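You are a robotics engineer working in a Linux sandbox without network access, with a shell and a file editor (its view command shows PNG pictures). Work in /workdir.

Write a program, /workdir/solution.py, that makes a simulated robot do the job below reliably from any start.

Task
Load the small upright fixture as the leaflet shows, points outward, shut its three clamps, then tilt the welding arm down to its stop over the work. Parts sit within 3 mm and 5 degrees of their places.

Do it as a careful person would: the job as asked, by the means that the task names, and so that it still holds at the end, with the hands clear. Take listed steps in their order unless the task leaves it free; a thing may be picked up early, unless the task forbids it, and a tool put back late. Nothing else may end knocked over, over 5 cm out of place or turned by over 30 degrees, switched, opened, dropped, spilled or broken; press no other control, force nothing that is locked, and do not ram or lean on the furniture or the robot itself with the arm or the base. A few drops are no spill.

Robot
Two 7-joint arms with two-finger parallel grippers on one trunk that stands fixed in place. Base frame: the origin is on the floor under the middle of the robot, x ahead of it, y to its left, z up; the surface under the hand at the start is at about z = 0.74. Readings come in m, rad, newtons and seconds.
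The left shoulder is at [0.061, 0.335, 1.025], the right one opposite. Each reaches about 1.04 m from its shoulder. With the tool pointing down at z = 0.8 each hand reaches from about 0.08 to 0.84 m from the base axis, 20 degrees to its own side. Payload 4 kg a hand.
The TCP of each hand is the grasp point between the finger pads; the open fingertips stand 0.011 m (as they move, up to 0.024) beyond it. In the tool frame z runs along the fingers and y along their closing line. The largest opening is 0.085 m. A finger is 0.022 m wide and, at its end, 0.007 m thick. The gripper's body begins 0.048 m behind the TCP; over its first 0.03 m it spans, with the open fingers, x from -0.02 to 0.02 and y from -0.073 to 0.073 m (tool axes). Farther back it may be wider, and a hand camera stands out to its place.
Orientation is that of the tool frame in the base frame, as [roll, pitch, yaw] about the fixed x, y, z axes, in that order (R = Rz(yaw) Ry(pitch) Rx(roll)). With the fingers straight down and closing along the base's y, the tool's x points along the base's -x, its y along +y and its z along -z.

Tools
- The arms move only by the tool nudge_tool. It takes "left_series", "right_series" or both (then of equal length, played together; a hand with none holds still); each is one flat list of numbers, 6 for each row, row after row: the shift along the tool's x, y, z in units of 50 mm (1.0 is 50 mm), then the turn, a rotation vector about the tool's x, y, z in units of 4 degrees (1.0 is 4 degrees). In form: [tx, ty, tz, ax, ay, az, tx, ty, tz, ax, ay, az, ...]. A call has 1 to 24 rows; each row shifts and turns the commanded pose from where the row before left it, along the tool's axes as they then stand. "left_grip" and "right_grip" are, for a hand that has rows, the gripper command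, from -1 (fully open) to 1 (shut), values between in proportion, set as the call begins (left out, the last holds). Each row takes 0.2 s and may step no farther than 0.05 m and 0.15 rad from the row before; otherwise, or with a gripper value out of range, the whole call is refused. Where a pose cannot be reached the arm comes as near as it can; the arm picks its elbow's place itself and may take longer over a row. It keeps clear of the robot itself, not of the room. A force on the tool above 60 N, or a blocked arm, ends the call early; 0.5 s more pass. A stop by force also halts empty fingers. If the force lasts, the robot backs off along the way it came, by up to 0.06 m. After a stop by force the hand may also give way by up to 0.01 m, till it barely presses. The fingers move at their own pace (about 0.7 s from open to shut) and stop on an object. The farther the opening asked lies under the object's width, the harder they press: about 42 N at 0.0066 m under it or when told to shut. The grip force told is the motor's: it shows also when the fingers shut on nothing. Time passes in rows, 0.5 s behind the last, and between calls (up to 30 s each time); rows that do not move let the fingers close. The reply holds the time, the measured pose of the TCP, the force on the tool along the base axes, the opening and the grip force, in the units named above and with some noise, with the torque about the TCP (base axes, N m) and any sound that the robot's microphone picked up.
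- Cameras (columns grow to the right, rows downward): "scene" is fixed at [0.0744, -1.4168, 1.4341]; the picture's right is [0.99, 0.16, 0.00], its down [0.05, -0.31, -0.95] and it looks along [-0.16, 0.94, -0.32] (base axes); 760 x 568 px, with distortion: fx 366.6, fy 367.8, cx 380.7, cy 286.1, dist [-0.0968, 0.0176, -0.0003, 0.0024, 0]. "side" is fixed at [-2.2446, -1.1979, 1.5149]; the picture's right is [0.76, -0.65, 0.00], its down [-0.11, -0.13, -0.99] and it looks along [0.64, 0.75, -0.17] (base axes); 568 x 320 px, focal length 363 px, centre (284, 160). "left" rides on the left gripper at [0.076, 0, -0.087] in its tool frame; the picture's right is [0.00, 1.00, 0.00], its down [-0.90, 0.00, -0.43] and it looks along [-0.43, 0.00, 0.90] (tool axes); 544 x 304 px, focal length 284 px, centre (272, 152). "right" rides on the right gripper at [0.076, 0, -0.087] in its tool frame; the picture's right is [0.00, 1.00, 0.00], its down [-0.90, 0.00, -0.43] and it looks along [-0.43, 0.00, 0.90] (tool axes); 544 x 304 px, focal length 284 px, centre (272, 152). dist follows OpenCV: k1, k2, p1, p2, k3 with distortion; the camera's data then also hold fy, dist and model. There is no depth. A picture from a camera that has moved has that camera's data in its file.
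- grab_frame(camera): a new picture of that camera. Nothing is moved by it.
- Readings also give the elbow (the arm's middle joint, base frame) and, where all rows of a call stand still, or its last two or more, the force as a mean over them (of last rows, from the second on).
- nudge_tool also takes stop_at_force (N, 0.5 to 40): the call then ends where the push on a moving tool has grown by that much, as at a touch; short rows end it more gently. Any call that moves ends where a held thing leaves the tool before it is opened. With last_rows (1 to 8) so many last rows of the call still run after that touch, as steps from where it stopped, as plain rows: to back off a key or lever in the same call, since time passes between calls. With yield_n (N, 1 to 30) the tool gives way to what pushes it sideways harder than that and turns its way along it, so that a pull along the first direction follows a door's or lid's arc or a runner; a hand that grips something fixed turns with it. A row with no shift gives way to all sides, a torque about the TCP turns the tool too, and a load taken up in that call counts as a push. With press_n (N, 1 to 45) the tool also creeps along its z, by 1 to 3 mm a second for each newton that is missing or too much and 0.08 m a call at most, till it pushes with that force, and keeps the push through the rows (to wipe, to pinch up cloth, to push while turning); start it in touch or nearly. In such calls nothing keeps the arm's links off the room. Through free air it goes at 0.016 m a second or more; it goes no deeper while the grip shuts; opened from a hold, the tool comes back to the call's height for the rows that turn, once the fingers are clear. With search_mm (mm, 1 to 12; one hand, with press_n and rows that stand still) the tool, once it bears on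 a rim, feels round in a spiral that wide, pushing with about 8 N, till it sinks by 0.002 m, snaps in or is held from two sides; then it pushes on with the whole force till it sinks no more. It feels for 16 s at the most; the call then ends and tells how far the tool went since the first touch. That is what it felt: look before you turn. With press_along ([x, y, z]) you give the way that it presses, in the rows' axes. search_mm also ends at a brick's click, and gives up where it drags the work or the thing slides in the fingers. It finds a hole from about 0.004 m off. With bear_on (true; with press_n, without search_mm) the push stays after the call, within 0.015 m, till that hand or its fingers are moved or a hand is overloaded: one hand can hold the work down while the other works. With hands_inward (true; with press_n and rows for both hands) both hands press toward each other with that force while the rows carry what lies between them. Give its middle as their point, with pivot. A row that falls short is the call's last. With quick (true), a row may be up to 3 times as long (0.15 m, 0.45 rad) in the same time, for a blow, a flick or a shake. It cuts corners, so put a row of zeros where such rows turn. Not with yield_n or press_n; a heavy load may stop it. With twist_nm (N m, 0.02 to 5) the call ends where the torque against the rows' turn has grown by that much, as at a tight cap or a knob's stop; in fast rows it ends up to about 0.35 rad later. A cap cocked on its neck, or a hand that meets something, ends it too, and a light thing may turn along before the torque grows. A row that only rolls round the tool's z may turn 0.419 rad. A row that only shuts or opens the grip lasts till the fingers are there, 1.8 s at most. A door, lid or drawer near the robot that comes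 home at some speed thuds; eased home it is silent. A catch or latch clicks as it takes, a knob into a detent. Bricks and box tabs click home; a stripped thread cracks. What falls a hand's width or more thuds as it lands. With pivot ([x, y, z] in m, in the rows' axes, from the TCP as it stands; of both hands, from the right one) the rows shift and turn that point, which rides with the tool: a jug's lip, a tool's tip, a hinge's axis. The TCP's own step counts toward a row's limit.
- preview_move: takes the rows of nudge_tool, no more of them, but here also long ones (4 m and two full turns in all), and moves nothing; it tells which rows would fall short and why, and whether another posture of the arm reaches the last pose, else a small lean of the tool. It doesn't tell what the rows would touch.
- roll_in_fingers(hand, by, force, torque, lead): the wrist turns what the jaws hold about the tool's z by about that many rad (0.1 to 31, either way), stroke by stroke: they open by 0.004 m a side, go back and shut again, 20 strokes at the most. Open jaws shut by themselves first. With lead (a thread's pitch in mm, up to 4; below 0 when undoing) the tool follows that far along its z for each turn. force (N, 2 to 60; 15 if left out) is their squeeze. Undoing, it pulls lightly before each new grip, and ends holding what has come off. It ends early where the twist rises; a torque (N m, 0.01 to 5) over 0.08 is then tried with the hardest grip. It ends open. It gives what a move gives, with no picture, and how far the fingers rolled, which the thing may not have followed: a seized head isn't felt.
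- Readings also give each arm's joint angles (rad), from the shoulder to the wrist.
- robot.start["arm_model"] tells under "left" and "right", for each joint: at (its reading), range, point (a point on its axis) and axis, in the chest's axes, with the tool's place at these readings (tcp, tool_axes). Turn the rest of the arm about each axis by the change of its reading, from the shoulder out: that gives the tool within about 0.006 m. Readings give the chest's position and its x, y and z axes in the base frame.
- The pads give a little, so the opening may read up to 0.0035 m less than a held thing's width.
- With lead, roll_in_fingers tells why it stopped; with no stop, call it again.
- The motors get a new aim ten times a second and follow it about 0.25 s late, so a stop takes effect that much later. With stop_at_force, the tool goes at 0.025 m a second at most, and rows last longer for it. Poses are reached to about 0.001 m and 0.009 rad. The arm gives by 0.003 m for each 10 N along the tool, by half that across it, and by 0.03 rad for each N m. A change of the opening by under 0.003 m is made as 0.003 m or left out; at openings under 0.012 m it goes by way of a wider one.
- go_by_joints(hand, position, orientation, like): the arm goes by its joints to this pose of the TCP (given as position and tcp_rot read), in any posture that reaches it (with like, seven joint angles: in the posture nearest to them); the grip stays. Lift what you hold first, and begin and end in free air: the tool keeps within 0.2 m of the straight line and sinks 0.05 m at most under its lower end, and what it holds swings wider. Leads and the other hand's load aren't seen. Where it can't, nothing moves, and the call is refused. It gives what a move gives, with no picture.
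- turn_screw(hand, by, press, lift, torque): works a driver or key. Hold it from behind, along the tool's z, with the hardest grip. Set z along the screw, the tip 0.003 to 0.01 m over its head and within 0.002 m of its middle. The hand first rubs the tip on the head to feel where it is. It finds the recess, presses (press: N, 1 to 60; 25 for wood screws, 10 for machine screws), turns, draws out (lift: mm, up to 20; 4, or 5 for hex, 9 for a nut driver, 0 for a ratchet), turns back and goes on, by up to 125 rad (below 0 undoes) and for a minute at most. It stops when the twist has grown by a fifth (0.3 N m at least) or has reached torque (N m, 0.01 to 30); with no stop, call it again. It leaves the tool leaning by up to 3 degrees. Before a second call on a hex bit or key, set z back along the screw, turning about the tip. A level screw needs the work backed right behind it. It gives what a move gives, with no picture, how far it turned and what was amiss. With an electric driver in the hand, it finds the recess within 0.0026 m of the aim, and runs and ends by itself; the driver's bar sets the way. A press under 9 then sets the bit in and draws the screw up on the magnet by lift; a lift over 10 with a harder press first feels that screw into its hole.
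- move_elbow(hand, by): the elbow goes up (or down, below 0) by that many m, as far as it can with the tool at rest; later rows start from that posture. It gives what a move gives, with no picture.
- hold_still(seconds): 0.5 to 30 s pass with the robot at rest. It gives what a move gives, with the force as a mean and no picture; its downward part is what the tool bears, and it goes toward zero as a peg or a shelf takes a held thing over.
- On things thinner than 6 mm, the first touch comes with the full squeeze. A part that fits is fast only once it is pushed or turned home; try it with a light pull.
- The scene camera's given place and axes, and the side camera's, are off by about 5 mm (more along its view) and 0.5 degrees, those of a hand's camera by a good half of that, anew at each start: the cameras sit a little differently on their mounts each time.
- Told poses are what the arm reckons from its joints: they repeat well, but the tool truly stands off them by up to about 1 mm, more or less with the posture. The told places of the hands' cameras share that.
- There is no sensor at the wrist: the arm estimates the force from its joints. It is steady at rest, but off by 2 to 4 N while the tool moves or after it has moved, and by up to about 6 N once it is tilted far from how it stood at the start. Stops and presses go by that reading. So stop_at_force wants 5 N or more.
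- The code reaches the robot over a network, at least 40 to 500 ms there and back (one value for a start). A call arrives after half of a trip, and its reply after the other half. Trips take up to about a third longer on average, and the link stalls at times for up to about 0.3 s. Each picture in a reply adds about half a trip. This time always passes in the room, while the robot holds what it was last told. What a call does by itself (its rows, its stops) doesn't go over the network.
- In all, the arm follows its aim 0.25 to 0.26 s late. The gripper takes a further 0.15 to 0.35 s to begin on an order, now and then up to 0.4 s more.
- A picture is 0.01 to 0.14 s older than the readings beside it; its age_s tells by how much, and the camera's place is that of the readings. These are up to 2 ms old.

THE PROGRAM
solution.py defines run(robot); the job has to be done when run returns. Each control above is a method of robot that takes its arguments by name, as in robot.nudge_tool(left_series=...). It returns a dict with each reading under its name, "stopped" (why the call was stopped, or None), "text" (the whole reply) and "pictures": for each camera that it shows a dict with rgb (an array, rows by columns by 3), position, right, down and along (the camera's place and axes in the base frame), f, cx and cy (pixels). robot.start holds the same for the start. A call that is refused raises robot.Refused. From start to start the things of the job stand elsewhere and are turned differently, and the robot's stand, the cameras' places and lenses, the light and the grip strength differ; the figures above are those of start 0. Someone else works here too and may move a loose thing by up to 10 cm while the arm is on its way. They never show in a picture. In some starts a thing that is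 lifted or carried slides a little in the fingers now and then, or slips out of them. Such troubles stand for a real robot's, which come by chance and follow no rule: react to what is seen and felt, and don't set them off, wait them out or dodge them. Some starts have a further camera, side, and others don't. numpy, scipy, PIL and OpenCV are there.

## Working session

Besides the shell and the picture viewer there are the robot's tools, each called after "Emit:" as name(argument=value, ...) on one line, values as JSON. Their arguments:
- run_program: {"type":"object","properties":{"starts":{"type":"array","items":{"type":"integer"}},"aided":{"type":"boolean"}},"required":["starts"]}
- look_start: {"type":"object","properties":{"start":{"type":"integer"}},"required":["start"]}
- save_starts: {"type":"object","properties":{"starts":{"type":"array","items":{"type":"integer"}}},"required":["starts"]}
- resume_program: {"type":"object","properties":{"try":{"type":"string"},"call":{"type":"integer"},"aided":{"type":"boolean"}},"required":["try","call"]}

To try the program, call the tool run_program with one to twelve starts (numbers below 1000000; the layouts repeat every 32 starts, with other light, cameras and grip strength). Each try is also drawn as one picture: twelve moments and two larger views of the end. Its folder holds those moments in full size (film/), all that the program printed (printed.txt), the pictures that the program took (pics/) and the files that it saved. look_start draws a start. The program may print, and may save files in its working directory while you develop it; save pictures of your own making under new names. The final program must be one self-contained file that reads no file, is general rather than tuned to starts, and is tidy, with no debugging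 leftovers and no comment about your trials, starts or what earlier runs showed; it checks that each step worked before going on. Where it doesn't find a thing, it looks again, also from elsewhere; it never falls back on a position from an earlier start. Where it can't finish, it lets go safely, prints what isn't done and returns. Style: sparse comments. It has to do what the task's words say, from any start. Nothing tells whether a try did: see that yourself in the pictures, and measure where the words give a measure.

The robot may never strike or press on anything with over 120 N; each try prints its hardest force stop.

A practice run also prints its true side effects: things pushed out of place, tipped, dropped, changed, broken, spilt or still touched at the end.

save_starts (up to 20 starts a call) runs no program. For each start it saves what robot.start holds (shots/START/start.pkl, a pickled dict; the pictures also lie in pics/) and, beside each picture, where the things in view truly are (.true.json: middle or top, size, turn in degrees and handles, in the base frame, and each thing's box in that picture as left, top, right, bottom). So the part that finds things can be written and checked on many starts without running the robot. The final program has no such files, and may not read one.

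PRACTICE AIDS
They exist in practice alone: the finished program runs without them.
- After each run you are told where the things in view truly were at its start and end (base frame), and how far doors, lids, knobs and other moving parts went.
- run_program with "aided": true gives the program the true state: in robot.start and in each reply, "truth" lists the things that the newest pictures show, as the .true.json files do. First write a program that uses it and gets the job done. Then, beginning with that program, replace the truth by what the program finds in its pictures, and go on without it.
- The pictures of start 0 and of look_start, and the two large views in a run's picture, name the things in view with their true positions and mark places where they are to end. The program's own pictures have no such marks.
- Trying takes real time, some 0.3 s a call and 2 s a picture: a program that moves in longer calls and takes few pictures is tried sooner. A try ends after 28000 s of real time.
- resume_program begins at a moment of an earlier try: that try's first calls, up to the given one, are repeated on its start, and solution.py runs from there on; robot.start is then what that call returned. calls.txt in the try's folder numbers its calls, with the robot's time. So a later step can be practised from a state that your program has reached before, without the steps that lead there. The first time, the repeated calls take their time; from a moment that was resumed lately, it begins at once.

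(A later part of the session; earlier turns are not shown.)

```bash
cd /workdir; cat dev/src/30_arm.py dev/src/40_see.py
```

```text
# ---------------------------------------------------------------- the arms

STAND = np.array([box(-45, 45, -45, 45, 740, 1700), box(-160, 150, -450, 450, 640, 745)]
                 + both([box(10, 110, 285, 385, 740, 1000)]))


class Chain:
    """An arm's kinematics in the robot's base frame; joint angles are in rad."""

    def __init__(self, start, name):
        model, chest = start['arm_model'][name], np.array(start['chest position'])
        self.home, self.range = np.array(model['at']), np.array(model['range'])
        self.points, self.axes = (np.array(model['point']) + chest) * 1000, unit(np.array(model['axis']))
        self.tool = frame(Rotation.from_matrix(np.transpose(model['tool_axes'])).as_matrix(),
                          (model['tcp'] + chest) * 1000)
        self.skew = np.array([np.cross(np.eye(3), axis) for axis in self.axes])
        self.straight, points, axes = (a[0] for a in self.forward(np.zeros((1, 7))))
        self.signs = np.sign(np.where(np.arange(7) % 2, axes[:, 1], axes[:, 2]))
        self.shoulder = points[1]
        self.lengths = np.diff(np.r_[points[1::2, 2], self.straight[2, 3]])

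    def forward(self, q):
        """Tool poses, joint points and joint axes for rows of joint angles."""
        d = (q - self.home)[..., None, None]
        links = np.tile(np.eye(4), q.shape + (1, 1))
        links[..., :3, :3] += np.sin(d) * self.skew + (1 - np.cos(d)) * (self.skew @ self.skew)
        links[..., :3, 3] = self.points - (links[..., :3, :3] @ self.points[..., None])[..., 0]
        for k in range(1, 7):
            links[:, k] = links[:, k - 1] @ links[:, k]
        points = (links[..., :3, :3] @ self.points[..., None])[..., 0] + links[..., :3, 3]
        return links[:, 6] @ self.tool, points, (links[..., :3, :3] @ self.axes[..., None])[..., 0]

    def follow(self, q, poses):
        """Joint paths of least motion from each posture in q through the poses, and their worst misses."""
        paths, worst = [], np.zeros(len(q))
        for pose in poses:
            for _ in range(3):
                tool, points, axes = self.forward(q)
                jacobian = np.concatenate([np.cross(axes, tool[:, None, :3, 3] - points) / 1000, axes], 2)
                spin = np.cross(tool[:, :3, :3], pose[:3, :3], axisa=1, axisb=0).sum(1) / 2
                miss = np.c_[(pose[:3, 3] - tool[:, :3, 3]) / 1000, spin]
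                square = jacobian.transpose(0, 2, 1) @ jacobian + 1e-5 * np.eye(6)
                q = q + (jacobian @ np.linalg.solve(square, miss[..., None]))[..., 0]
            paths.append(q)
            worst = np.maximum(worst, norm(miss, axis=1))
        return np.stack(paths, 1), worst

    def span(self, poses):
        """Distances from the shoulder to the wrist."""
        return norm(poses[..., :3, 3] - self.lengths[2] * poses[..., :3, 2] - self.shoulder, axis=-1)

    def postures(self, pose):
        """Postures with the elbow up that come close to a pose."""
        def euler(m):
            a, b = np.arctan2(m[1, 2], m[0, 2]), np.arccos(np.clip(m[2, 2], -1, 1))
            c = np.arctan2(m[2, 1], -m[2, 0])
            return (a, b, c), (a + np.pi, -b, c + np.pi)

        upper, fore, hand = self.lengths
        wrist = pose[:3, 3] - hand * pose[:3, 2] - self.shoulder
        span, way = min(norm(wrist), upper + fore - 1), unit(wrist)
        bend = np.arccos(np.clip((span ** 2 - upper ** 2 - fore ** 2) / (2 * upper * fore), -1, 1))
        lift = np.arctan2(fore * np.sin(bend), upper + fore * np.cos(bend))
        up, found = unit((0, 0, 1) - way * way[2]), []
        for swivel in np.radians(np.arange(-72, 73, 18)):
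            z = np.cos(lift) * way + np.sin(lift) * (np.cos(swivel) * up + np.sin(swivel) * np.cross(way, up))
            x = unit(way - z * (way @ z))
            axes = np.c_[x, np.cross(z, x), z]
            rest = (axes @ turn(y=np.degrees(bend))[:3, :3]).T @ pose[:3, :3] @ self.straight[:3, :3].T
            found += [np.r_[a, bend, b] * self.signs for a in euler(axes) for b in euler(rest)]
        q = (np.array(found) + np.pi) % (2 * np.pi) - np.pi
        return q[self.margin(q) > 0.04]

    def margin(self, q):
        return np.minimum(q - self.range[:, 0], self.range[:, 1] - q).min(-1)


class Arm:
    """One arm with its gripper and camera. 'told' poses are in the robot's frame, 'base' maps them to the world."""

    def __init__(self, robot, name, readings):
        self.robot, self.name, self.readings = robot, name, readings
        self.side = 1 if name == 'left' else -1
        self.chain = Chain(robot.start, name)
        self.base = self.mean_base = shift(-500, 0, -740)
        self.aim = self.told
        self.mount = inv(self.told) @ camera_pose(robot.start['pictures'][name])
        self.lens, self.wood = np.eye(4), None
        self.calibrated = self.parked = False
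        self.load = self.hold = self.down = None

    def read(self, key):
        return np.array(self.readings[f'{self.name}_{key}'], float)

    @property
    def told(self):
        return frame(Rotation.from_euler('xyz', self.read('tcp_rot')).as_matrix(), self.read('position') * 1000)

    @property
    def tool(self):
        return self.base @ self.told

    @property
    def joints(self):
        return self.read('joint angles')

    @property
    def width(self):
        return float(self.read('opening') * 1000)

    @property
    def force(self):
        return self.base[:3, :3] @ self.read('wrist_force')

    def boxes(self):
        hand = hand_boxes(round(self.width))
        return hand if self.load is None else np.concatenate([hand, self.hold @ self.load.kind.boxes])

    def links(self, q):
        """Tool poses and the boxes of upper arm and forearm, in the world."""
        tools, points, _ = self.chain.forward(q)
        shoulder, elbow, wrist = points[:, 1], points[:, 3], points[:, 5]
        links = np.stack([rod(shoulder + 0.3 * (elbow - shoulder), elbow + 45 * unit(elbow - shoulder), 50),
                          rod(elbow, wrist + 45 * unit(wrist - elbow), 48)], 1)
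        return self.base @ tools, self.base @ links

    def call(self, control, **arguments):
        try:
            reply = getattr(self.robot, control)(**arguments)
        except self.robot.Refused as refusal:
            raise Setback(f'{control} was refused: {refusal}')
        self.readings.update(reply)
        if self.load is not None:
            self.load.pose = self.tool @ self.hold
        log_call(self, control, arguments, reply)  # DEV
        return reply

    def play(self, poses, **options):
        """Sends told poses as rows; returns why the motion ended early, if it did."""
        for first in range(0, len(poses), 24):
            path = [self.aim, *poses[first:first + 24]]
            rows = [change(a, b) / (50, 50, 50, 4, 4, 4) for a, b in zip(path, path[1:])]
            reply = self.call('nudge_tool', **{self.name + '_series': np.ravel(rows).tolist()}, **options)
            distance, angle = apart(path[-1], self.told)
            trouble = reply['stopped'] or ('out of reach' if 'out of reach' in reply['text'] or distance > 20 else None)
            astray = (distance > 2.5 or angle > 1.2) and norm(self.force) < 7
            self.aim = self.told if trouble or astray else path[-1]
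            if trouble:
                return trouble
        return None

    def move(self, path, step=30., touch=None, trim=False):
        """Moves through world poses. touch: force that ends it; trim: makes up for the present tracking error."""
        self.parked = False
        to_told = (self.aim @ inv(self.told) if trim else np.eye(4)) @ inv(self.base)
        poses = [self.aim]
        for pose in path:
            poses += list(dense([poses[-1], to_told @ pose], step, min(7, 1 + step / 4))[1:])
            if touch is None:
                poses.append(poses[-1])
        return self.play(poses[1:], **({} if touch is None else {'stop_at_force': touch}))

    def go(self, path, **options):
        trouble = self.move(path, **options)
        self.mind_load()
        if trouble:
            raise Setback(trouble)

    def mind_load(self):
        if self.load is not None and self.width < self.load.kind.width - 6:
            part, self.load = self.load, None
            raise Lost(part, 'slipped out')

    def swing(self, q):
        self.parked = False
        pose = self.chain.forward(q[None])[0][0]
        reply = self.call('go_by_joints', hand=self.name, position=(pose[:3, 3] / 1000).tolist(), like=q.tolist(),
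                          orientation=Rotation.from_matrix(pose[:3, :3]).as_euler('xyz').tolist())
        self.aim = pose if apart(pose, self.told)[0] < 5 else self.told
        self.mind_load()
        if reply['stopped']:
            raise Setback(reply['stopped'])

    def grip(self, width):
        command = float(np.clip(1 - 2 * width / OPEN, -1, 1))
        self.call('nudge_tool', **{self.name + '_series': [0.] * 30, self.name + '_grip': command})

    def rest(self):
        self.call('hold_still', seconds=0.5)


def camera_pose(picture):
    axes = np.c_[picture['right'], picture['down'], picture['along']]
    return frame(Rotation.from_matrix(axes).as_matrix(), np.array(picture['position']) * 1000)
# ---------------------------------------------------------------- pictures

class View:
    """A hand camera's picture. 'nudge' corrects its place for the arm's error in this very posture."""

    def __init__(self, arm, picture):
        self.arm, self.told, self.nudge = arm, camera_pose(picture), np.zeros(6)
        self.focal, self.centre = picture['f'], np.array([picture['cx'], picture['cy']]) - 0.5
        self.width = round(arm.width)
        rgb = picture['rgb'].astype(np.float32)
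        self.size = rgb.shape[1::-1]
        r, g, b = np.moveaxis(np.log(cv2.GaussianBlur(rgb, (0, 0), 0.8) + 6), 2, 0)
        self.warm, self.pink, self.light = r - b, r - 2 * g + b, g
        r, g, b = np.moveaxis(np.sqrt(rgb + 4), 2, 0) * 18
        self.channels = np.dstack([(r + g + b) / 3, r - b, g - (r + b) / 2])

    @property
    def pose(self):
        return self.arm.mean_base @ self.told @ twist(self.nudge) @ self.arm.lens

    def project(self, points):
        """Pixels of points given in the camera's frame."""
        return points[..., :2] / np.maximum(points[..., 2:], 1) * self.focal + self.centre

    def hand_mask(self):
        return hand_mask(self.width, self.size, self.focal, tuple(self.arm.mount.round(2).ravel()))

    def cover(self, solids, grow=0):
        """The pixels that convex solids, given by their corners in the world, cover."""
        mask = np.zeros(self.size[::-1], np.uint8)
        to_camera = inv(self.pose)
        for corners in solids:
            points = carry(to_camera, corners)
            if points[:, 2].min() > 15:
                cv2.fillConvexPoly(mask, cv2.convexHull((self.project(points) * 16).astype(np.int32)), 1, shift=4)
        return cv2.dilate(mask, np.ones((2 * grow + 1, 2 * grow + 1))) > 0

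    def flatten(self, image, grid, z):
        """An image laid onto the level plane at height z; zero where the picture doesn't reach."""
        points = carry(inv(self.pose), np.dstack([grid.points, np.full(grid.shape, z)]))
        pixels = self.project(points).clip(-9, 9999).astype(np.float32)
        return cv2.remap(image.astype(np.float32), pixels, None, cv2.INTER_LINEAR)

    def colour(self, name):
        yellow = np.minimum((-self.pink - 0.25) / 0.25, (self.warm - 0.75) / 0.3)
        red = np.minimum((self.pink - 0.4) / 0.3, (self.warm - 0.55) / 0.3)
        orange = np.minimum((self.warm - 1.1) / 0.3, (0.75 - np.abs(self.pink)) / 0.2)
        return dict(yellow=yellow, red=red, orange=orange)[name].clip(0, 1) * ~self.hand_mask()

    def edge_samples(self, edges, to_camera, blockers, on_hand=False):
        """Points on a body's visible edges, the edges' directions and slack; all, and the blockers, in its frame."""
        eye = inv(to_camera)[:3, 3]
        ends = carry(to_camera, edges[:, :2])
        counts = (norm(np.diff(self.project(ends), axis=1)[:, 0], axis=1) / 6).clip(0, 90).astype(int)
        counts *= showing(edges, eye) & (ends[..., 2].min(1) > 15)
        k, points = spread_over(edges, counts)
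        pixels = self.project(carry(to_camera, points)).round().astype(int)
        keep = ((pixels > 4) & (pixels < np.array(self.size) - 5)).all(1)
        if not on_hand:
            keep[keep] = ~self.hand_mask()[pixels[keep, 1], pixels[keep, 0]]
        if len(blockers):
            keep[keep] = ~hidden(points[keep], eye, blockers)
        return points[keep], unit(edges[k, 1] - edges[k, 0])[keep], edges[k, 4, 2][keep]

    def edge_pixels(self, points, ways, scale, reach, shade):
        """The picture's edges next to points in the camera's frame: their pixels, normals and weights."""
        pixels = self.project(points)
        tangents = unit(self.project(points + 0.1 * ways) - pixels)
        normals = tangents[:, ::-1] * (1, -1) * scale[:, None]
        across, along = np.arange(-reach - 1, reach + 1.01, 0.25), np.linspace(-2.4, 2.4, 5)
        at = pixels[:, None, None] + across[:, None, None] * normals[:, None, None] + along[:, None] * tangents[:, None, None]
        strip = cv2.remap(self.channels, at.reshape(len(at), -1, 2).astype(np.float32), None, cv2.INTER_CUBIC,
                          borderMode=cv2.BORDER_REPLICATE).reshape(*at.shape[:3], 3).mean(2)
        slope, across = norm((strip[:, 4:] - strip[:, :-4]) * (shade, 1, 1), axis=2), across[2:-2]
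        inner = slope[:, 1:-1]
        peaks = inner * ((inner >= slope[:, :-2]) & (inner > slope[:, 2:])) * np.exp(-1.2 * (across[1:-1] / reach) ** 2)
        best, rows = peaks.argmax(1) + 1, np.arange(len(at))
        a, b, c = (slope[rows, best + k] for k in (-1, 0, 1))
        offset = across[best] + (0.125 * (a - c) / np.minimum(a - 2 * b + c, -1e-6)).clip(-0.25, 0.25)
        return pixels + offset[:, None] * normals, normals / scale[:, None] ** 2, ((b - 2.5) / 9).clip(0, 1) * (peaks.max(1) > 0)

    @cached_property
    def edge_maps(self):
        """For eight directions, how near each pixel is to a clear edge across that direction."""
        smooth = cv2.GaussianBlur(self.channels, (0, 0), 0.7) * np.float32((0.7, 1, 1))
        du, dv = (cv2.Sobel(smooth, -1, *order, scale=1 / 8) for order in ((1, 0), (0, 1)))
        ways = [(np.cos(a), np.sin(a)) for a in np.arange(8) * np.pi / 8]
        slopes, maps = [norm(du * c + dv * s, axis=2).astype(np.float32) for c, s in ways], []
        for slope, (c, s) in zip(slopes, ways):
            beside = [cv2.warpAffine(slope, np.array([[1, 0, k * c], [0, 1, k * s]]), self.size) for k in (-1, 1)]
            ridge = ((slope - 1.8) / 3.5).clip(0, 1) * (slope >= np.maximum(*beside)) * (slope > 0.9 * np.max(slopes, 0))
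            maps.append(np.max([cv2.dilate(ridge, cv2.getStructuringElement(cv2.MORPH_ELLIPSE, (n, n))) * weight
                                for n, weight in ((3, 1), (5, 0.8), (7, 0.5), (9, 0.25))], 0))
        return np.array(maps)

    def scan(self, edges, poses, usable):
        """For many poses of a body in the camera's frame: the weight of its edges that the picture bears out, and of all."""
        counts = np.clip(norm(edges[:, 0] - edges[:, 1], axis=1) // 7, 0, 8).astype(int)
        k, points = spread_over(edges, counts)
        ahead, weights = points + unit(edges[k, 1] - edges[k, 0]), 1 / (1 + 2 * edges[k, 4, 2] ** 2)
        sums = []
        for batch in np.array_split(poses, 1 + len(poses) // 2000):
            eyes = -np.einsum('nji,nj->ni', batch[:, :3, :3], batch[:, :3, 3])
            n, p = np.nonzero(showing(edges, eyes[:, None])[:, k])
            pixels, next_to = (self.project((q @ batch[:, :3, :3].transpose(0, 2, 1))[n, p] + batch[n, :3, 3])
                               for q in (points, ahead))
            u, v = pixels.round().clip(0, np.array(self.size) - 1).astype(int).T
            weight = weights[p] * usable[v, u] * (np.abs(pixels - self.centre) < self.centre - 3).all(1)
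            way = (np.arctan2(*(next_to - pixels).T[::-1]) * 8 / np.pi + 4).round().astype(int) % 8
            sums.append([np.bincount(n, w, len(batch)) for w in (weight * self.edge_maps[way, v, u], weight)])
        return np.concatenate(sums, 1)


def showing(edges, eye):
    facing = (edges[:, 2:4] * (eye - edges[:, 0])[..., None, :]).sum(-1) > 0
    return np.where(facing.all(-1), edges[:, 4, 1], facing.any(-1) * edges[:, 4, 0]) > 0


def spread_over(edges, counts):
    """So many points along each edge, and the edge of each."""
    k = np.repeat(np.arange(len(edges)), counts)
    along = (np.arange(len(k)) - np.repeat(np.cumsum(counts) - counts, counts) + 0.5) / counts[k]
    return k, edges[k, 0] + along[:, None] * (edges[k, 1] - edges[k, 0])


def leaders(poses, scores, points, count, distance=4.):
    """The best scored poses that differ in where they put some points."""
    order, best = np.argsort(-scores)[:4000], []
    places = points @ poses[order, :3, :3].transpose(0, 2, 1) + poses[order, None, :3, 3]
    while len(order) and len(best) < count:
        best.append(poses[order[0]])
        far = norm(places - places[0], axis=2).max(1) > distance
        order, places = order[far], places[far]
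    return best


@lru_cache(None)
def hand_mask(width, size, focal, mount):
    mount = np.reshape(mount, (4, 4))
    u, v = np.meshgrid(*[(np.arange(0, n, 4) + 2 - n / 2) / focal for n in size])
    rays = carry(mount, 300 * np.stack([u.ravel(), v.ravel(), np.ones(u.size)], 1))
    mask = hidden(rays, mount[:3, 3], hand_boxes(width)[:12], -2.5).reshape(u.shape).astype(np.uint8)
    return cv2.dilate(cv2.resize(mask, size, interpolation=cv2.INTER_NEAREST), np.ones((7, 7))) > 0


class Grid:
    def __init__(self, x0, x1, y0, y1, cell):
        self.origin, self.cell = np.array([x0, y0], float), cell
        self.points = np.moveaxis(np.mgrid[x0:x1:cell, y0:y1:cell], 0, 2).astype(float)
        self.shape = self.points.shape[:2]

    def index(self, points):
        cells = ((np.asarray(points)[..., :2] - self.origin) / self.cell).round().astype(int)
        return tuple(np.moveaxis(cells.clip(0, np.array(self.shape) - 1), -1, 0))


class Sighting:
    """A body in a view. place(x) gives its pose in the camera's frame for the unknowns x."""

    def __init__(self, view, edges, place, blockers=(), shade=1., on_hand=False):
        self.view, self.edges, self.place = view, edges, place
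        self.blockers, self.shade, self.on_hand = blockers, shade, on_hand
        self.count = self.support = 0

    def measure(self, x, reach):
        pose = self.place(x)
        self.points, ways, slack = self.view.edge_samples(self.edges, pose, self.blockers, self.on_hand)
        self.count, seen = len(self.points), carry(pose, self.points)
        self.scale = np.hypot(1, slack * self.view.focal / seen[:, 2])
        if self.count:
            self.found = self.view.edge_pixels(seen, ways @ pose[:3, :3].T, self.scale, reach, self.shade)

    def misses(self, x):
        return ((self.view.project(carry(self.place(x), self.points)) - self.found[0]) * self.found[1]).sum(1)


def align(sightings, spread, reaches, x=None):
    """Fits the unknowns, which are expected within spread of zero, to the pictures' edges."""
    spread = np.array(spread, float)
    x = np.zeros(len(spread)) if x is None else np.array(x, float)
    for reach in reaches:
        for sighting in sightings:
            sighting.measure(x, reach)
        seen = [s for s in sightings if s.count]
        if not seen:
            break
        weights = np.concatenate([s.found[2] for s in seen])
        miss = np.concatenate([s.misses(x) for s in seen])
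        slopes = np.stack([np.concatenate([s.misses(x + 0.01 * e) for s in seen]) - miss for e in np.eye(len(x))], 1) / 0.01
        step = np.zeros(len(x))
        for softness in (0.5, 0.35, 0.25, 0.25):
            weighted = slopes.T * weights / (1 + ((miss + slopes @ step) / (softness * reach)) ** 2)
            step = -np.linalg.solve(weighted @ slopes + np.diag(spread ** -2), weighted @ miss + x / spread ** 2)
        x += step
        for s in seen:
            s.support = np.average(np.minimum(2 * s.found[2], 1) * (np.abs(s.misses(x)) < 0.9), weights=s.scale ** -2)
    return x


def support(sightings):
    return sum(s.support * s.count for s in sightings) / max(1, sum(s.count for s in sightings))


def spot_fixture(views, levers):
    """The fixture's likeliest pose in the world as it is assumed so far, and its score from 0 to 1."""
    grid, pad = Grid(-480, 560, -800, 800, 4), 45
    marks = [('yellow', carry(bar, (0, k, 0))[:2], 33, 1) for bar in BARS for k in (-0.6, 0, 0.6)]
    marks += [('yellow', (13, y), 84, 1) for y in (-20, 0, 20)] + [('yellow', (0, y), 33, -3) for y in (-NEST_Y, NEST_Y)]
    marks += [('yellow', (13, y), z, 1.5) for y in (-60, 60) for z in (140, 170)]
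    marks += [('red', lever.grip(0)[:2], round(lever.grip(0)[2]), 4) for lever in levers] + [('orange', (125, 8), 293, 3)]
    layers = {}
    for colour, z in {(m[0], m[2]) for m in marks}:
        layer = np.max([view.flatten(view.colour(colour), grid, z) for view in views], 0)
        layers[colour, z] = cv2.GaussianBlur(cv2.dilate(layer, np.ones((3, 3))), (0, 0), 0.8)
    best = (-1, None)
    for yaw in range(-90, 91, 3):
        score = 0
        for colour, point, z, weight in marks:
            i, j = pad + (turn(z=yaw)[:2, :2] @ point / grid.cell).round().astype(int)
            score = score + weight * layers[colour, z][i:i - 2 * pad, j:j - 2 * pad]
        i, j = np.unravel_index(score.argmax(), score.shape)
        if score[i, j] > best[0]:
            best = (score[i, j], shift(*grid.points[i + pad, j + pad]) @ turn(z=yaw))
    return best[1], best[0] / sum(m[3] for m in marks if m[3] > 0)
```

```bash
cd /workdir; cat dev/src/50_plan.py dev/src/60_watch.py
```

```text
# ---------------------------------------------------------------- getting about

class Cell:
    """The two arms and what is in their way. One arm works at a time, the other waits at its side."""

    def __init__(self, robot):
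        readings = dict(robot.start)
        self.robot = robot
        self.arms = [Arm(robot, name, readings) for name in ('right', 'left')]
        self.clamps, self.welder = clamp_levers(), welding_arm()
        self.parts, self.clutter = [], np.zeros((0, 4, 4))
        self.random = np.random.default_rng(0)

    def other(self, arm):
        return self.arms[arm is self.arms[0]]

    def things(self, but=()):
        held = [arm.load for arm in self.arms]
        movable = [t for t in (*self.clamps, self.welder, *self.parts) if t not in but and t not in held]
        return np.concatenate([FIXTURE] + [thing.boxes() for thing in movable])

    def obstacles(self, but=()):
        return np.concatenate([self.things(but), LEAFLETS, self.clutter, [BENCH]])

    def robot_boxes(self, arm, planning=False):
        """The stand, and the other arm unless it is yet to make way."""
        other = self.other(arm)
        if planning and not other.parked:
            return arm.base @ STAND
        tools, links = other.links(other.joints[None])
        return np.concatenate([arm.base @ STAND, links[0], tools[0] @ other.boxes()])

    def strain(self, arm, q, poses, planning=False):
        """How awkward it is to follow dense poses from each posture in q; infinite where it cannot be done."""
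        if not len(q):
            return np.zeros(0)
        paths, miss = arm.chain.follow(q, inv(arm.base) @ poses)
        margin = arm.chain.margin(paths).min(1)
        bend, flex = paths[..., 3].min(1), np.abs(paths[..., 5]).min(1)
        jerk = np.abs(np.diff(paths, axis=1, prepend=q[:, None])).max((1, 2))
        cost = 6 * np.maximum(0, 0.35 - margin) + 4 * np.maximum(0, 0.6 - bend) + 2 * np.maximum(0, 0.3 - flex)
        cost[(miss > 0.004) | (margin < 0.05) | (bend < 0.3) | (jerk > 0.6)] = np.inf
        boxes = np.concatenate([self.obstacles(), self.robot_boxes(arm, planning)])
        for k in np.flatnonzero(np.isfinite(cost)):
            links = arm.links(paths[k, ::-2])[1]
            gap = gaps(links, boxes, 50).min()
            droop = (links[:, 1, 2, 2] / norm(links[:, 1, :3, 2], axis=1)).max()
            cost[k] += np.inf if gap < 10 else (50 - gap) / 40 + max(0, droop - 0.3)
        return cost

    @staticmethod
    def in_reach(arm, poses):
        span = arm.chain.span(inv(arm.base) @ poses)
        return (255 < span.min() and span.max() < 727
                and gaps(poses[:, None] @ hand_boxes(40), arm.base @ STAND, 15).min() >= 14)

    def postures(self, arm, path, planning=False):
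        """Postures from which the arm can follow a path, the best first, with their costs."""
        poses = dense(path, 45, 10)
        if not self.in_reach(arm, poses):
            return []
        q = arm.chain.postures(inv(arm.base) @ poses[0])
        cost = self.strain(arm, q, poses, planning) + 0.08 * np.abs(q - arm.joints).sum(1)
        cost += 0.6 * (np.abs(q[:, [0, 2]]) > 1.8).any(1) + 0.2 * np.abs(q[:, 2])
        return [(cost[k], q[k]) for k in np.argsort(cost) if np.isfinite(cost[k])]

    def routes(self, arm, start, goal, boxes, planning=False):
        """Ways for the hand's boxes from one pose to another, low and roomy ones first."""
        obstacles = np.concatenate([self.obstacles(), self.robot_boxes(arm, planning)])
        least = min(4, gaps(np.array([start, goal])[:, None] @ boxes, obstacles, 9).min() - 1)
        loaded = len(boxes) > len(hand_boxes(0))
        low = min(start[2, 3], goal[2, 3])

        def at(pose, z, x=None):
            return frame(pose[:3, :3], (pose[0, 3] if x is None else min(x, pose[0, 3]), pose[1, 3], max(z, pose[2, 3])))

        options = [[start, goal]]
        for z in low + np.array([0, 25, 60, 110, 170, 240, 320, 400]):
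            if z <= max(low, 520):
                options.append([start, at(start, z), at(goal, z), goal])
                for x in (-85, -130):
                    options.append([start, at(start, z), at(start, z, x), at(goal, z, x), at(goal, z), goal])
                    options.append([start, at(start, 0, x), at(start, z, x), at(goal, z), goal])
                    options.append([start, at(start, z), at(goal, z, x), at(goal, 0, x), goal])
        scored = []
        for option in options:
            route = [option[0]] + [b for a, b in zip(option, option[1:]) if np.abs(a - b).max() > 1e-3]
            length = sum(apart(a, b)[0] for a, b in zip(route, route[1:]))
            cost = length / 400 + 0.05 * len(route) + loaded * (max(p[2, 3] for p in route) - low) / 120
            scored.append((cost, route))
        found = []
        for cost, route in sorted(scored, key=lambda item: item[0]):
            if len(found) > 3 and cost > found[0][0]:
                break
            if gaps(dense(route, 60, 20)[:, None] @ boxes, obstacles, least + 1).min() < least:
                continue
            gap = gaps(dense(route, 10, 3)[:, None] @ boxes, obstacles, 22)
            if gap.min() >= least:
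                found.append((cost + 0.25 * ((1 - gap / 22) ** 2).sum(), route))
                found.sort(key=lambda item: item[0])
        return [route for _, route in found]

    def drive(self, arm, route):
        """Follows a route, feeling its way wherever it runs close to something."""
        obstacles = self.obstacles()[:-1]
        legs = [(b, gaps(dense([a, b], 10, 3)[:, None] @ arm.boxes(), obstacles, 12).min() < 10)
                for a, b in zip(route, route[1:]) if max(apart(a, b)) > 0.1]
        for tight, group in itertools.groupby(legs, key=lambda leg: leg[1]):
            path = [pose for pose, _ in group]
            if tight:
                arm.go(path, step=10, touch=16)
            else:
                arm.go(path, step=32 if arm.load is None else 20)

    def travel(self, arm, path, then=()):
        """Brings the tool to the start of a path, in a posture that can follow it and, if possible, 'then' too."""
        self.park(self.other(arm))
        self.arrive(arm, path, then)

    def arrive(self, arm, path, then=()):
        routes = self.routes(arm, arm.tool, path[0], arm.boxes())
        for ahead in ([*path, *then], path)[not len(then):]:
            postures = self.postures(arm, ahead)
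            if not postures:
                continue
            for route in routes[:5]:
                if self.strain(arm, arm.joints[None], dense(route + list(ahead[1:]), 30, 7))[0] < postures[0][0] + 0.8:
                    return self.drive(arm, route)
            if self.change_posture(arm, ahead, postures):
                return None
        raise NoWay('no way to the next pose')

    def exits(self, arm, q, pose, obstacles):
        """Ways from a pose, held in posture q, out into free air, and the postures at their ends; short ones first."""
        boxes = arm.boxes()
        least = min(4, gaps((pose @ boxes)[None], obstacles, 9)[0] - 1)
        margin = min(0.05, arm.chain.margin(q) - 0.02)
        links = min(10, gaps(arm.links(q[None])[1], obstacles, 15)[0] - 3)
        heap, seen, found = [(0, 0, 0, [pose], q)], set(), []
        while heap and len(seen) < 900:
            _, _, cost, way, q = heapq.heappop(heap)
            here = way[-1]
            if gaps((here @ boxes)[None], obstacles, 30)[0] >= 29 and all(apart(here, end)[0] > 70 for end in found):
                found.append(here)
                yield straightened(way), q
            steps = [shift(*d) for d in (*np.eye(3) * 25, *np.eye(3)[:2] * -25, here[:3, 2] * -25)]
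            if here[2, 2] > -0.97:
                steps.append(about(here[:3, 3], turn(*10 * unit(np.cross(here[:3, 2], (0, 0, -1))))))
            for step in steps:
                poses = dense([here, step @ here], 7, 2.6)[1:]
                key = (*(poses[-1, :3, 3] / 15).round(), round(20 * poses[-1, 2, 2]))
                gap = gaps(poses[:, None] @ boxes, obstacles, 30) if key not in seen else None
                if gap is None or gap.min() < least or not self.in_reach(arm, poses[-1:]):
                    continue
                seen.add(key)
                path, miss = arm.chain.follow(q[None], inv(arm.base) @ poses[1::2])
                end = path[:, -1]
                if miss[0] < 0.004 and arm.chain.margin(end)[0] > margin and gaps(arm.links(end)[1], obstacles, 15)[0] > links:
                    total = cost + 1 + 2 * np.mean((1 - gap / 30) ** 3)
                    heapq.heappush(heap, (total + (30 - gap[-1]) / 8, len(seen), total, way + [poses[-1]], end[0]))

    def change_posture(self, arm, path, postures):
        """Goes out into free air, swings the joints over to near the start of the path and comes in to it."""
        obstacles = np.concatenate([self.obstacles(), self.robot_boxes(arm)])
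        ways_out = list(itertools.islice(self.exits(arm, arm.joints, arm.tool, obstacles), 3))
        for _, posture in postures[:5]:
            for way_in, goal in itertools.islice(self.exits(arm, posture, path[0], obstacles), 2):
                for way_out, q in ways_out:
                    stops = self.joint_path(arm, q, goal, obstacles)
                    if stops is not None:
                        self.drive(arm, way_out)
                        for stop in stops:
                            arm.swing(stop)
                        self.drive(arm, way_in[::-1])
                        return True
        return False

    def joint_path(self, arm, start, goal, obstacles):
        """Stops along a free way in joint space: two random trees grow toward each other, then corners are cut."""
        def line(a, b, step):
            return np.linspace(a, b, 2 + int((np.abs(b - a) * (1, 1, 1, 1, 1, 1, 0.4)).max() / step))

        def clearance(q):
            tools, links = arm.links(q)
            ahead = 100 + (inv(arm.base) @ tools)[:, 0, 3]
            return np.minimum.reduce([gaps(tools[:, None] @ arm.boxes(), obstacles, 45), gaps(links, obstacles, 20) + 20, ahead])

        ends = np.array([start, goal])
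        at_ends = clearance(ends) - 6

        def free(a, b):
            for q in (line(a, b, 0.3), line(a, b, 0.04)):
                needed = (at_ends + 30 * norm(q[:, None] - ends, axis=2)).min(1).clip(None, 35)
                if (clearance(q) < needed).any():
                    return False
            return True

        trees, stops = [[[start]], [[goal]]], [start, goal] if free(start, goal) else None
        for attempt in range(0 if stops else 160):
            grown, other = trees[attempt % 2], trees[1 - attempt % 2]
            aim = start + self.random.random() * (goal - start) + self.random.normal(0, 0.25 + attempt / 200, 7)
            aim = np.clip(aim, arm.chain.range[:, 0] + 0.15, arm.chain.range[:, 1] - 0.15)
            branch = min(grown, key=lambda b: norm(b[-1] - aim))
            q = branch[-1] + (aim - branch[-1]) * min(1, 1.2 / norm(aim - branch[-1]))
            if free(branch[-1], q):
                grown.append(branch + [q])
                facing = min(other, key=lambda b: norm(b[-1] - q))
                if free(q, facing[-1]):
                    stops = (grown[-1] + facing[::-1])[::1 - 2 * (attempt % 2)]
                    break
        if stops is None:
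            return None
        path = [start]
        while len(stops) > 1:
            stops = stops[next(k for k in range(len(stops) - 1, 0, -1) if k == 1 or free(stops[0], stops[k])):]
            path += list(line(path[-1], stops[0], 0.8)[1:])
        return path[1:]

    def park(self, arm):
        if not arm.parked:
            self.arrive(arm, [arm.base @ shift(230, arm.side * 680, 1200) @ turn(z=arm.side * 35) @ DOWN])
            arm.parked = True
# ---------------------------------------------------------------- finding things

BENCH_GRID = Grid(-260, 460, -380, 500, 2)


class Watch(Cell):
    """Keeps the model of the cell in step with what the hand cameras show."""

    def __init__(self, robot):
        super().__init__(robot)
        self.views, self.free, self.arms_in_use = [], None, []

    def snap(self, arm):
        arm.rest()
        view = View(arm, arm.call('grab_frame', camera=arm.name)['pictures'][arm.name])
        keep_shot(self, view)  # DEV
        return view

    def blockers(self, but=None):
        loads = [arm.load.boxes() for arm in self.arms if arm.load not in (None, but)]
        return np.concatenate([self.things([but]), *loads])

    def calibrate(self, arm, views):
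        """Fits the fixture's place and the camera's seat on the gripper to views of the fixture and the fingers."""
        def fixture(x, k):
            return inv(twist(x) @ arm.mean_base @ views[k].told @ twist(x[12 + 6 * k:]) @ twist(x[6:]))

        fingers = [Sighting(view, PAD_EDGES, lambda x: inv(arm.mount @ twist(x[6:])), on_hand=True) for view in views]
        sightings = fingers + [Sighting(view, FIXTURE_EDGES, lambda x, k=k: fixture(x, k), self.blockers())
                               for k, view in enumerate(views)]
        spread = np.r_[15, 15, 1.5, 0.08, 0.08, 3, 3, 3, 5, 0.4, 0.4, 0.4, (0.3, 0.3, 0.3, 0.05, 0.05, 0.05) * len(views)]
        seats = []
        for seat in itertools.product((0, -4, 4), (0, -4, 4), (0, -6, 6, -12, 12)):
            x = align(fingers[:1], spread[:12], (6, 4, 2.5, 1.5), np.r_[np.zeros(6), seat, 0, 0, 0])
            seats.append((fingers[0].support, np.pad(x, (0, 6 * len(views)))))
        quality, x = 0, max(seats, key=lambda item: item[0])[1]
        for attempt in range(10):
            guess = x + bool(attempt) * self.random.normal(0, np.minimum(spread, 5)) * (np.arange(len(x)) < 6)
            guess = align(sightings, spread, (12, 9, 7, 6, 5, 4, 3, 2, 1.5, 1.5), guess)
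            if support(sightings) > quality:
                quality, x = support(sightings), guess
            if quality > 0.82 or quality > 0.72 and attempt > 2:
                break
        log('calibrate', arm.name, attempt, round(quality, 2), x[:6], x[6:12], [(s.count, round(s.support, 2)) for s in sightings])  # DEV
        if quality > 0.6:
            arm.base = arm.mean_base = twist(x) @ arm.mean_base
            arm.lens, arm.calibrated = twist(x[6:]), True
            for k, view in enumerate(views):
                view.nudge = x[12 + 6 * k:][:6]
            arm.wood = np.median([self.wood_colour(view) for view in views])
            if not self.other(arm).calibrated:
                self.other(arm).base = self.other(arm).mean_base = arm.base

    def register(self, view):
        """Takes up the arm's small error in its present posture from the fixture's edges."""
        arm = view.arm
        sighting = Sighting(view, FIXTURE_EDGES, lambda x: inv(arm.mean_base @ view.told @ twist(x) @ arm.lens), self.blockers())
        x = align([sighting], (0.8, 0.8, 0.8, 0.12, 0.12, 0.12), (3, 2, 1.5))
        log('register', x, sighting.count, round(sighting.support, 2))  # DEV
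        if sighting.count > 40 and sighting.support > 0.35:
            view.nudge = x
        arm.base = arm.mean_base @ view.told @ twist(view.nudge) @ inv(view.told)

    def open_pixels(self, view, but=None):
        """The pixels in which neither the hand nor the fixture or a part in it stands."""
        fixed = [t.boxes() for t in (*self.clamps, self.welder, *self.parts) if t is not but and getattr(t, 'slot', True)]
        return ~view.hand_mask() & ~view.cover([carry(b, CORNERS) for b in np.concatenate([FIXTURE, *fixed])], 2)

    def wood_colour(self, view):
        bench = view.cover([carry(shift(x, y), square(30, 0)) for x in range(-130, 200, 60) for y in range(-250, 320, 60)])
        return np.percentile(view.warm[bench & self.open_pixels(view)], 60)

    def metal(self, view, but=None):
        """1 where a picture shows bare metal, -1 where it shows the bench, 0 where it cannot tell."""
        return ((view.arm.wood - 0.25 - view.warm) / 0.1).clip(-1, 1) * self.open_pixels(view, but)

    @staticmethod
    def outline_match(kind, pose, views, metal):
        """How well a lying part's top shows as metal with bench around it, 1 at best; its sides mirror the bench."""
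        solids = [carry(pose, solid) for solid in kind.solids]
        top = solids[0][solids[0][:, 2] > solids[0][:, 2].max() - 1]
        inside = np.concatenate([e[view.cover([top])] for view, e in zip(views, metal)])
        around = np.concatenate([e[view.cover(solids, 4) & ~view.cover(solids, 1)] for view, e in zip(views, metal)])
        return (inside.sum() / max(np.count_nonzero(inside), 30) - around.sum() / max(np.count_nonzero(around), 30)) / 2

    def fit_part(self, part, pose, views, spread, reaches, shade=0.3):
        """Refines a part's pose; spread is along and about the world's axes at the part's middle."""
        middle = carry(pose, part.kind.middle)

        def moved(x):
            return about(middle, twist(x)) @ pose

        def place(x, view):
            return inv(view.pose) @ moved(x)

        blockers = np.concatenate([inv(pose) @ self.blockers(part), part.kind.shades])
        sightings = [Sighting(view, part.kind.edges, lambda x, view=view: place(x, view), blockers, shade) for view in views]
        x = align(sightings, spread, reaches)
        return moved(x), support(sightings), sum(s.count for s in sightings)

    @staticmethod
    def hull(views, metal, height):
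        """A map of the bench at some height: 1 where the views show metal, -1 where they show the bench."""
        layers = np.array([view.flatten(e, BENCH_GRID, height) for view, e in zip(views, metal)])
        return (layers.sum(0) / np.maximum((np.abs(layers) > 0.05).sum(0), 1)).astype(np.float32)

    @staticmethod
    def footprints(hull, length, width, count=6):
        """The best places for a rectangle of metal with bench around it."""
        cell, size = BENCH_GRID.cell, 580
        found = []
        for yaw in range(0, 90 if length == width else 180, 4):
            warp = cv2.getRotationMatrix2D((hull.shape[1] / 2, hull.shape[0] / 2), -yaw, 1)
            warp[:, 2] += size / 2 - np.array(hull.shape[::-1]) / 2
            turned = cv2.warpAffine(hull, warp, (size, size))

            def total(image, margin):
                return cv2.boxFilter(image, -1, ((width + margin) // cell | 1, (length + margin) // cell | 1), normalize=False)

            known = (np.abs(turned) > 0.05).astype(np.float32)
            area = length * width / cell ** 2
            inside = total(turned, -3) / np.maximum(total(known, -3), 0.5 * area)
            around = (total(turned, 14) - total(turned, 2)) / np.maximum(total(known, 14) - total(known, 2), (length + width) * 1.5)
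            score = (inside - around) / 2
            for i, j in np.argwhere((score > 0.62) & (score == cv2.dilate(score, np.ones((9, 9))))):
                column, row = cv2.invertAffineTransform(warp) @ (j, i, 1)
                found.append((score[i, j], BENCH_GRID.origin + cell * np.array([row, column]), yaw))
        best = []
        for score, place, yaw in sorted(found, key=lambda item: -item[0]):
            if len(best) < count and on_bench(place) and all(norm(place - pose[:2, 3]) > 30 for pose in best):
                best.append(shift(*place) @ turn(z=yaw))
        return best

    def find_lying(self, views, kinds):
        """Parts of these kinds that the views show lying on the bench, the surest first."""
        metal, found = [self.metal(view) for view in views], []
        for kind in kinds:
            probe = Part(kind, np.eye(4))
            length, width, height = np.ptp(carry(kind.rests[0], kind.solids[0]), axis=0).round().astype(int)
            for place in self.footprints(self.hull(views, metal, height), length - 12 * (kind is UPRIGHT), width):
                poses = [place @ rest for rest in kind.rests]
                fits = [self.fit_part(probe, pose, views, (8, 8, 0.3, 0.2, 0.2, 5), (6, 4, 2.5, 1.5)) for pose in poses]
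                rated = [(self.outline_match(kind, fit[0], views, metal), *fit) for fit in fits]
                match, pose, edges, count = max(rated, key=lambda r: r[0] + 0.3 * r[2])
                log('   cand', kind.name, pp(pose), [(round(r[0], 2), round(r[2], 2)) for r in rated], count)  # DEV
                if match > 0.7 and edges > 0.35 and count > 12:
                    found.append((match + 0.3 * edges, Part(kind, pose)))
        parts = []
        for _, part in sorted(found, key=lambda item: -item[0]):
            if all(gaps(part.boxes()[None], other.boxes(), 1)[0] > -4 for other in parts):
                parts.append(part)
        return parts
```

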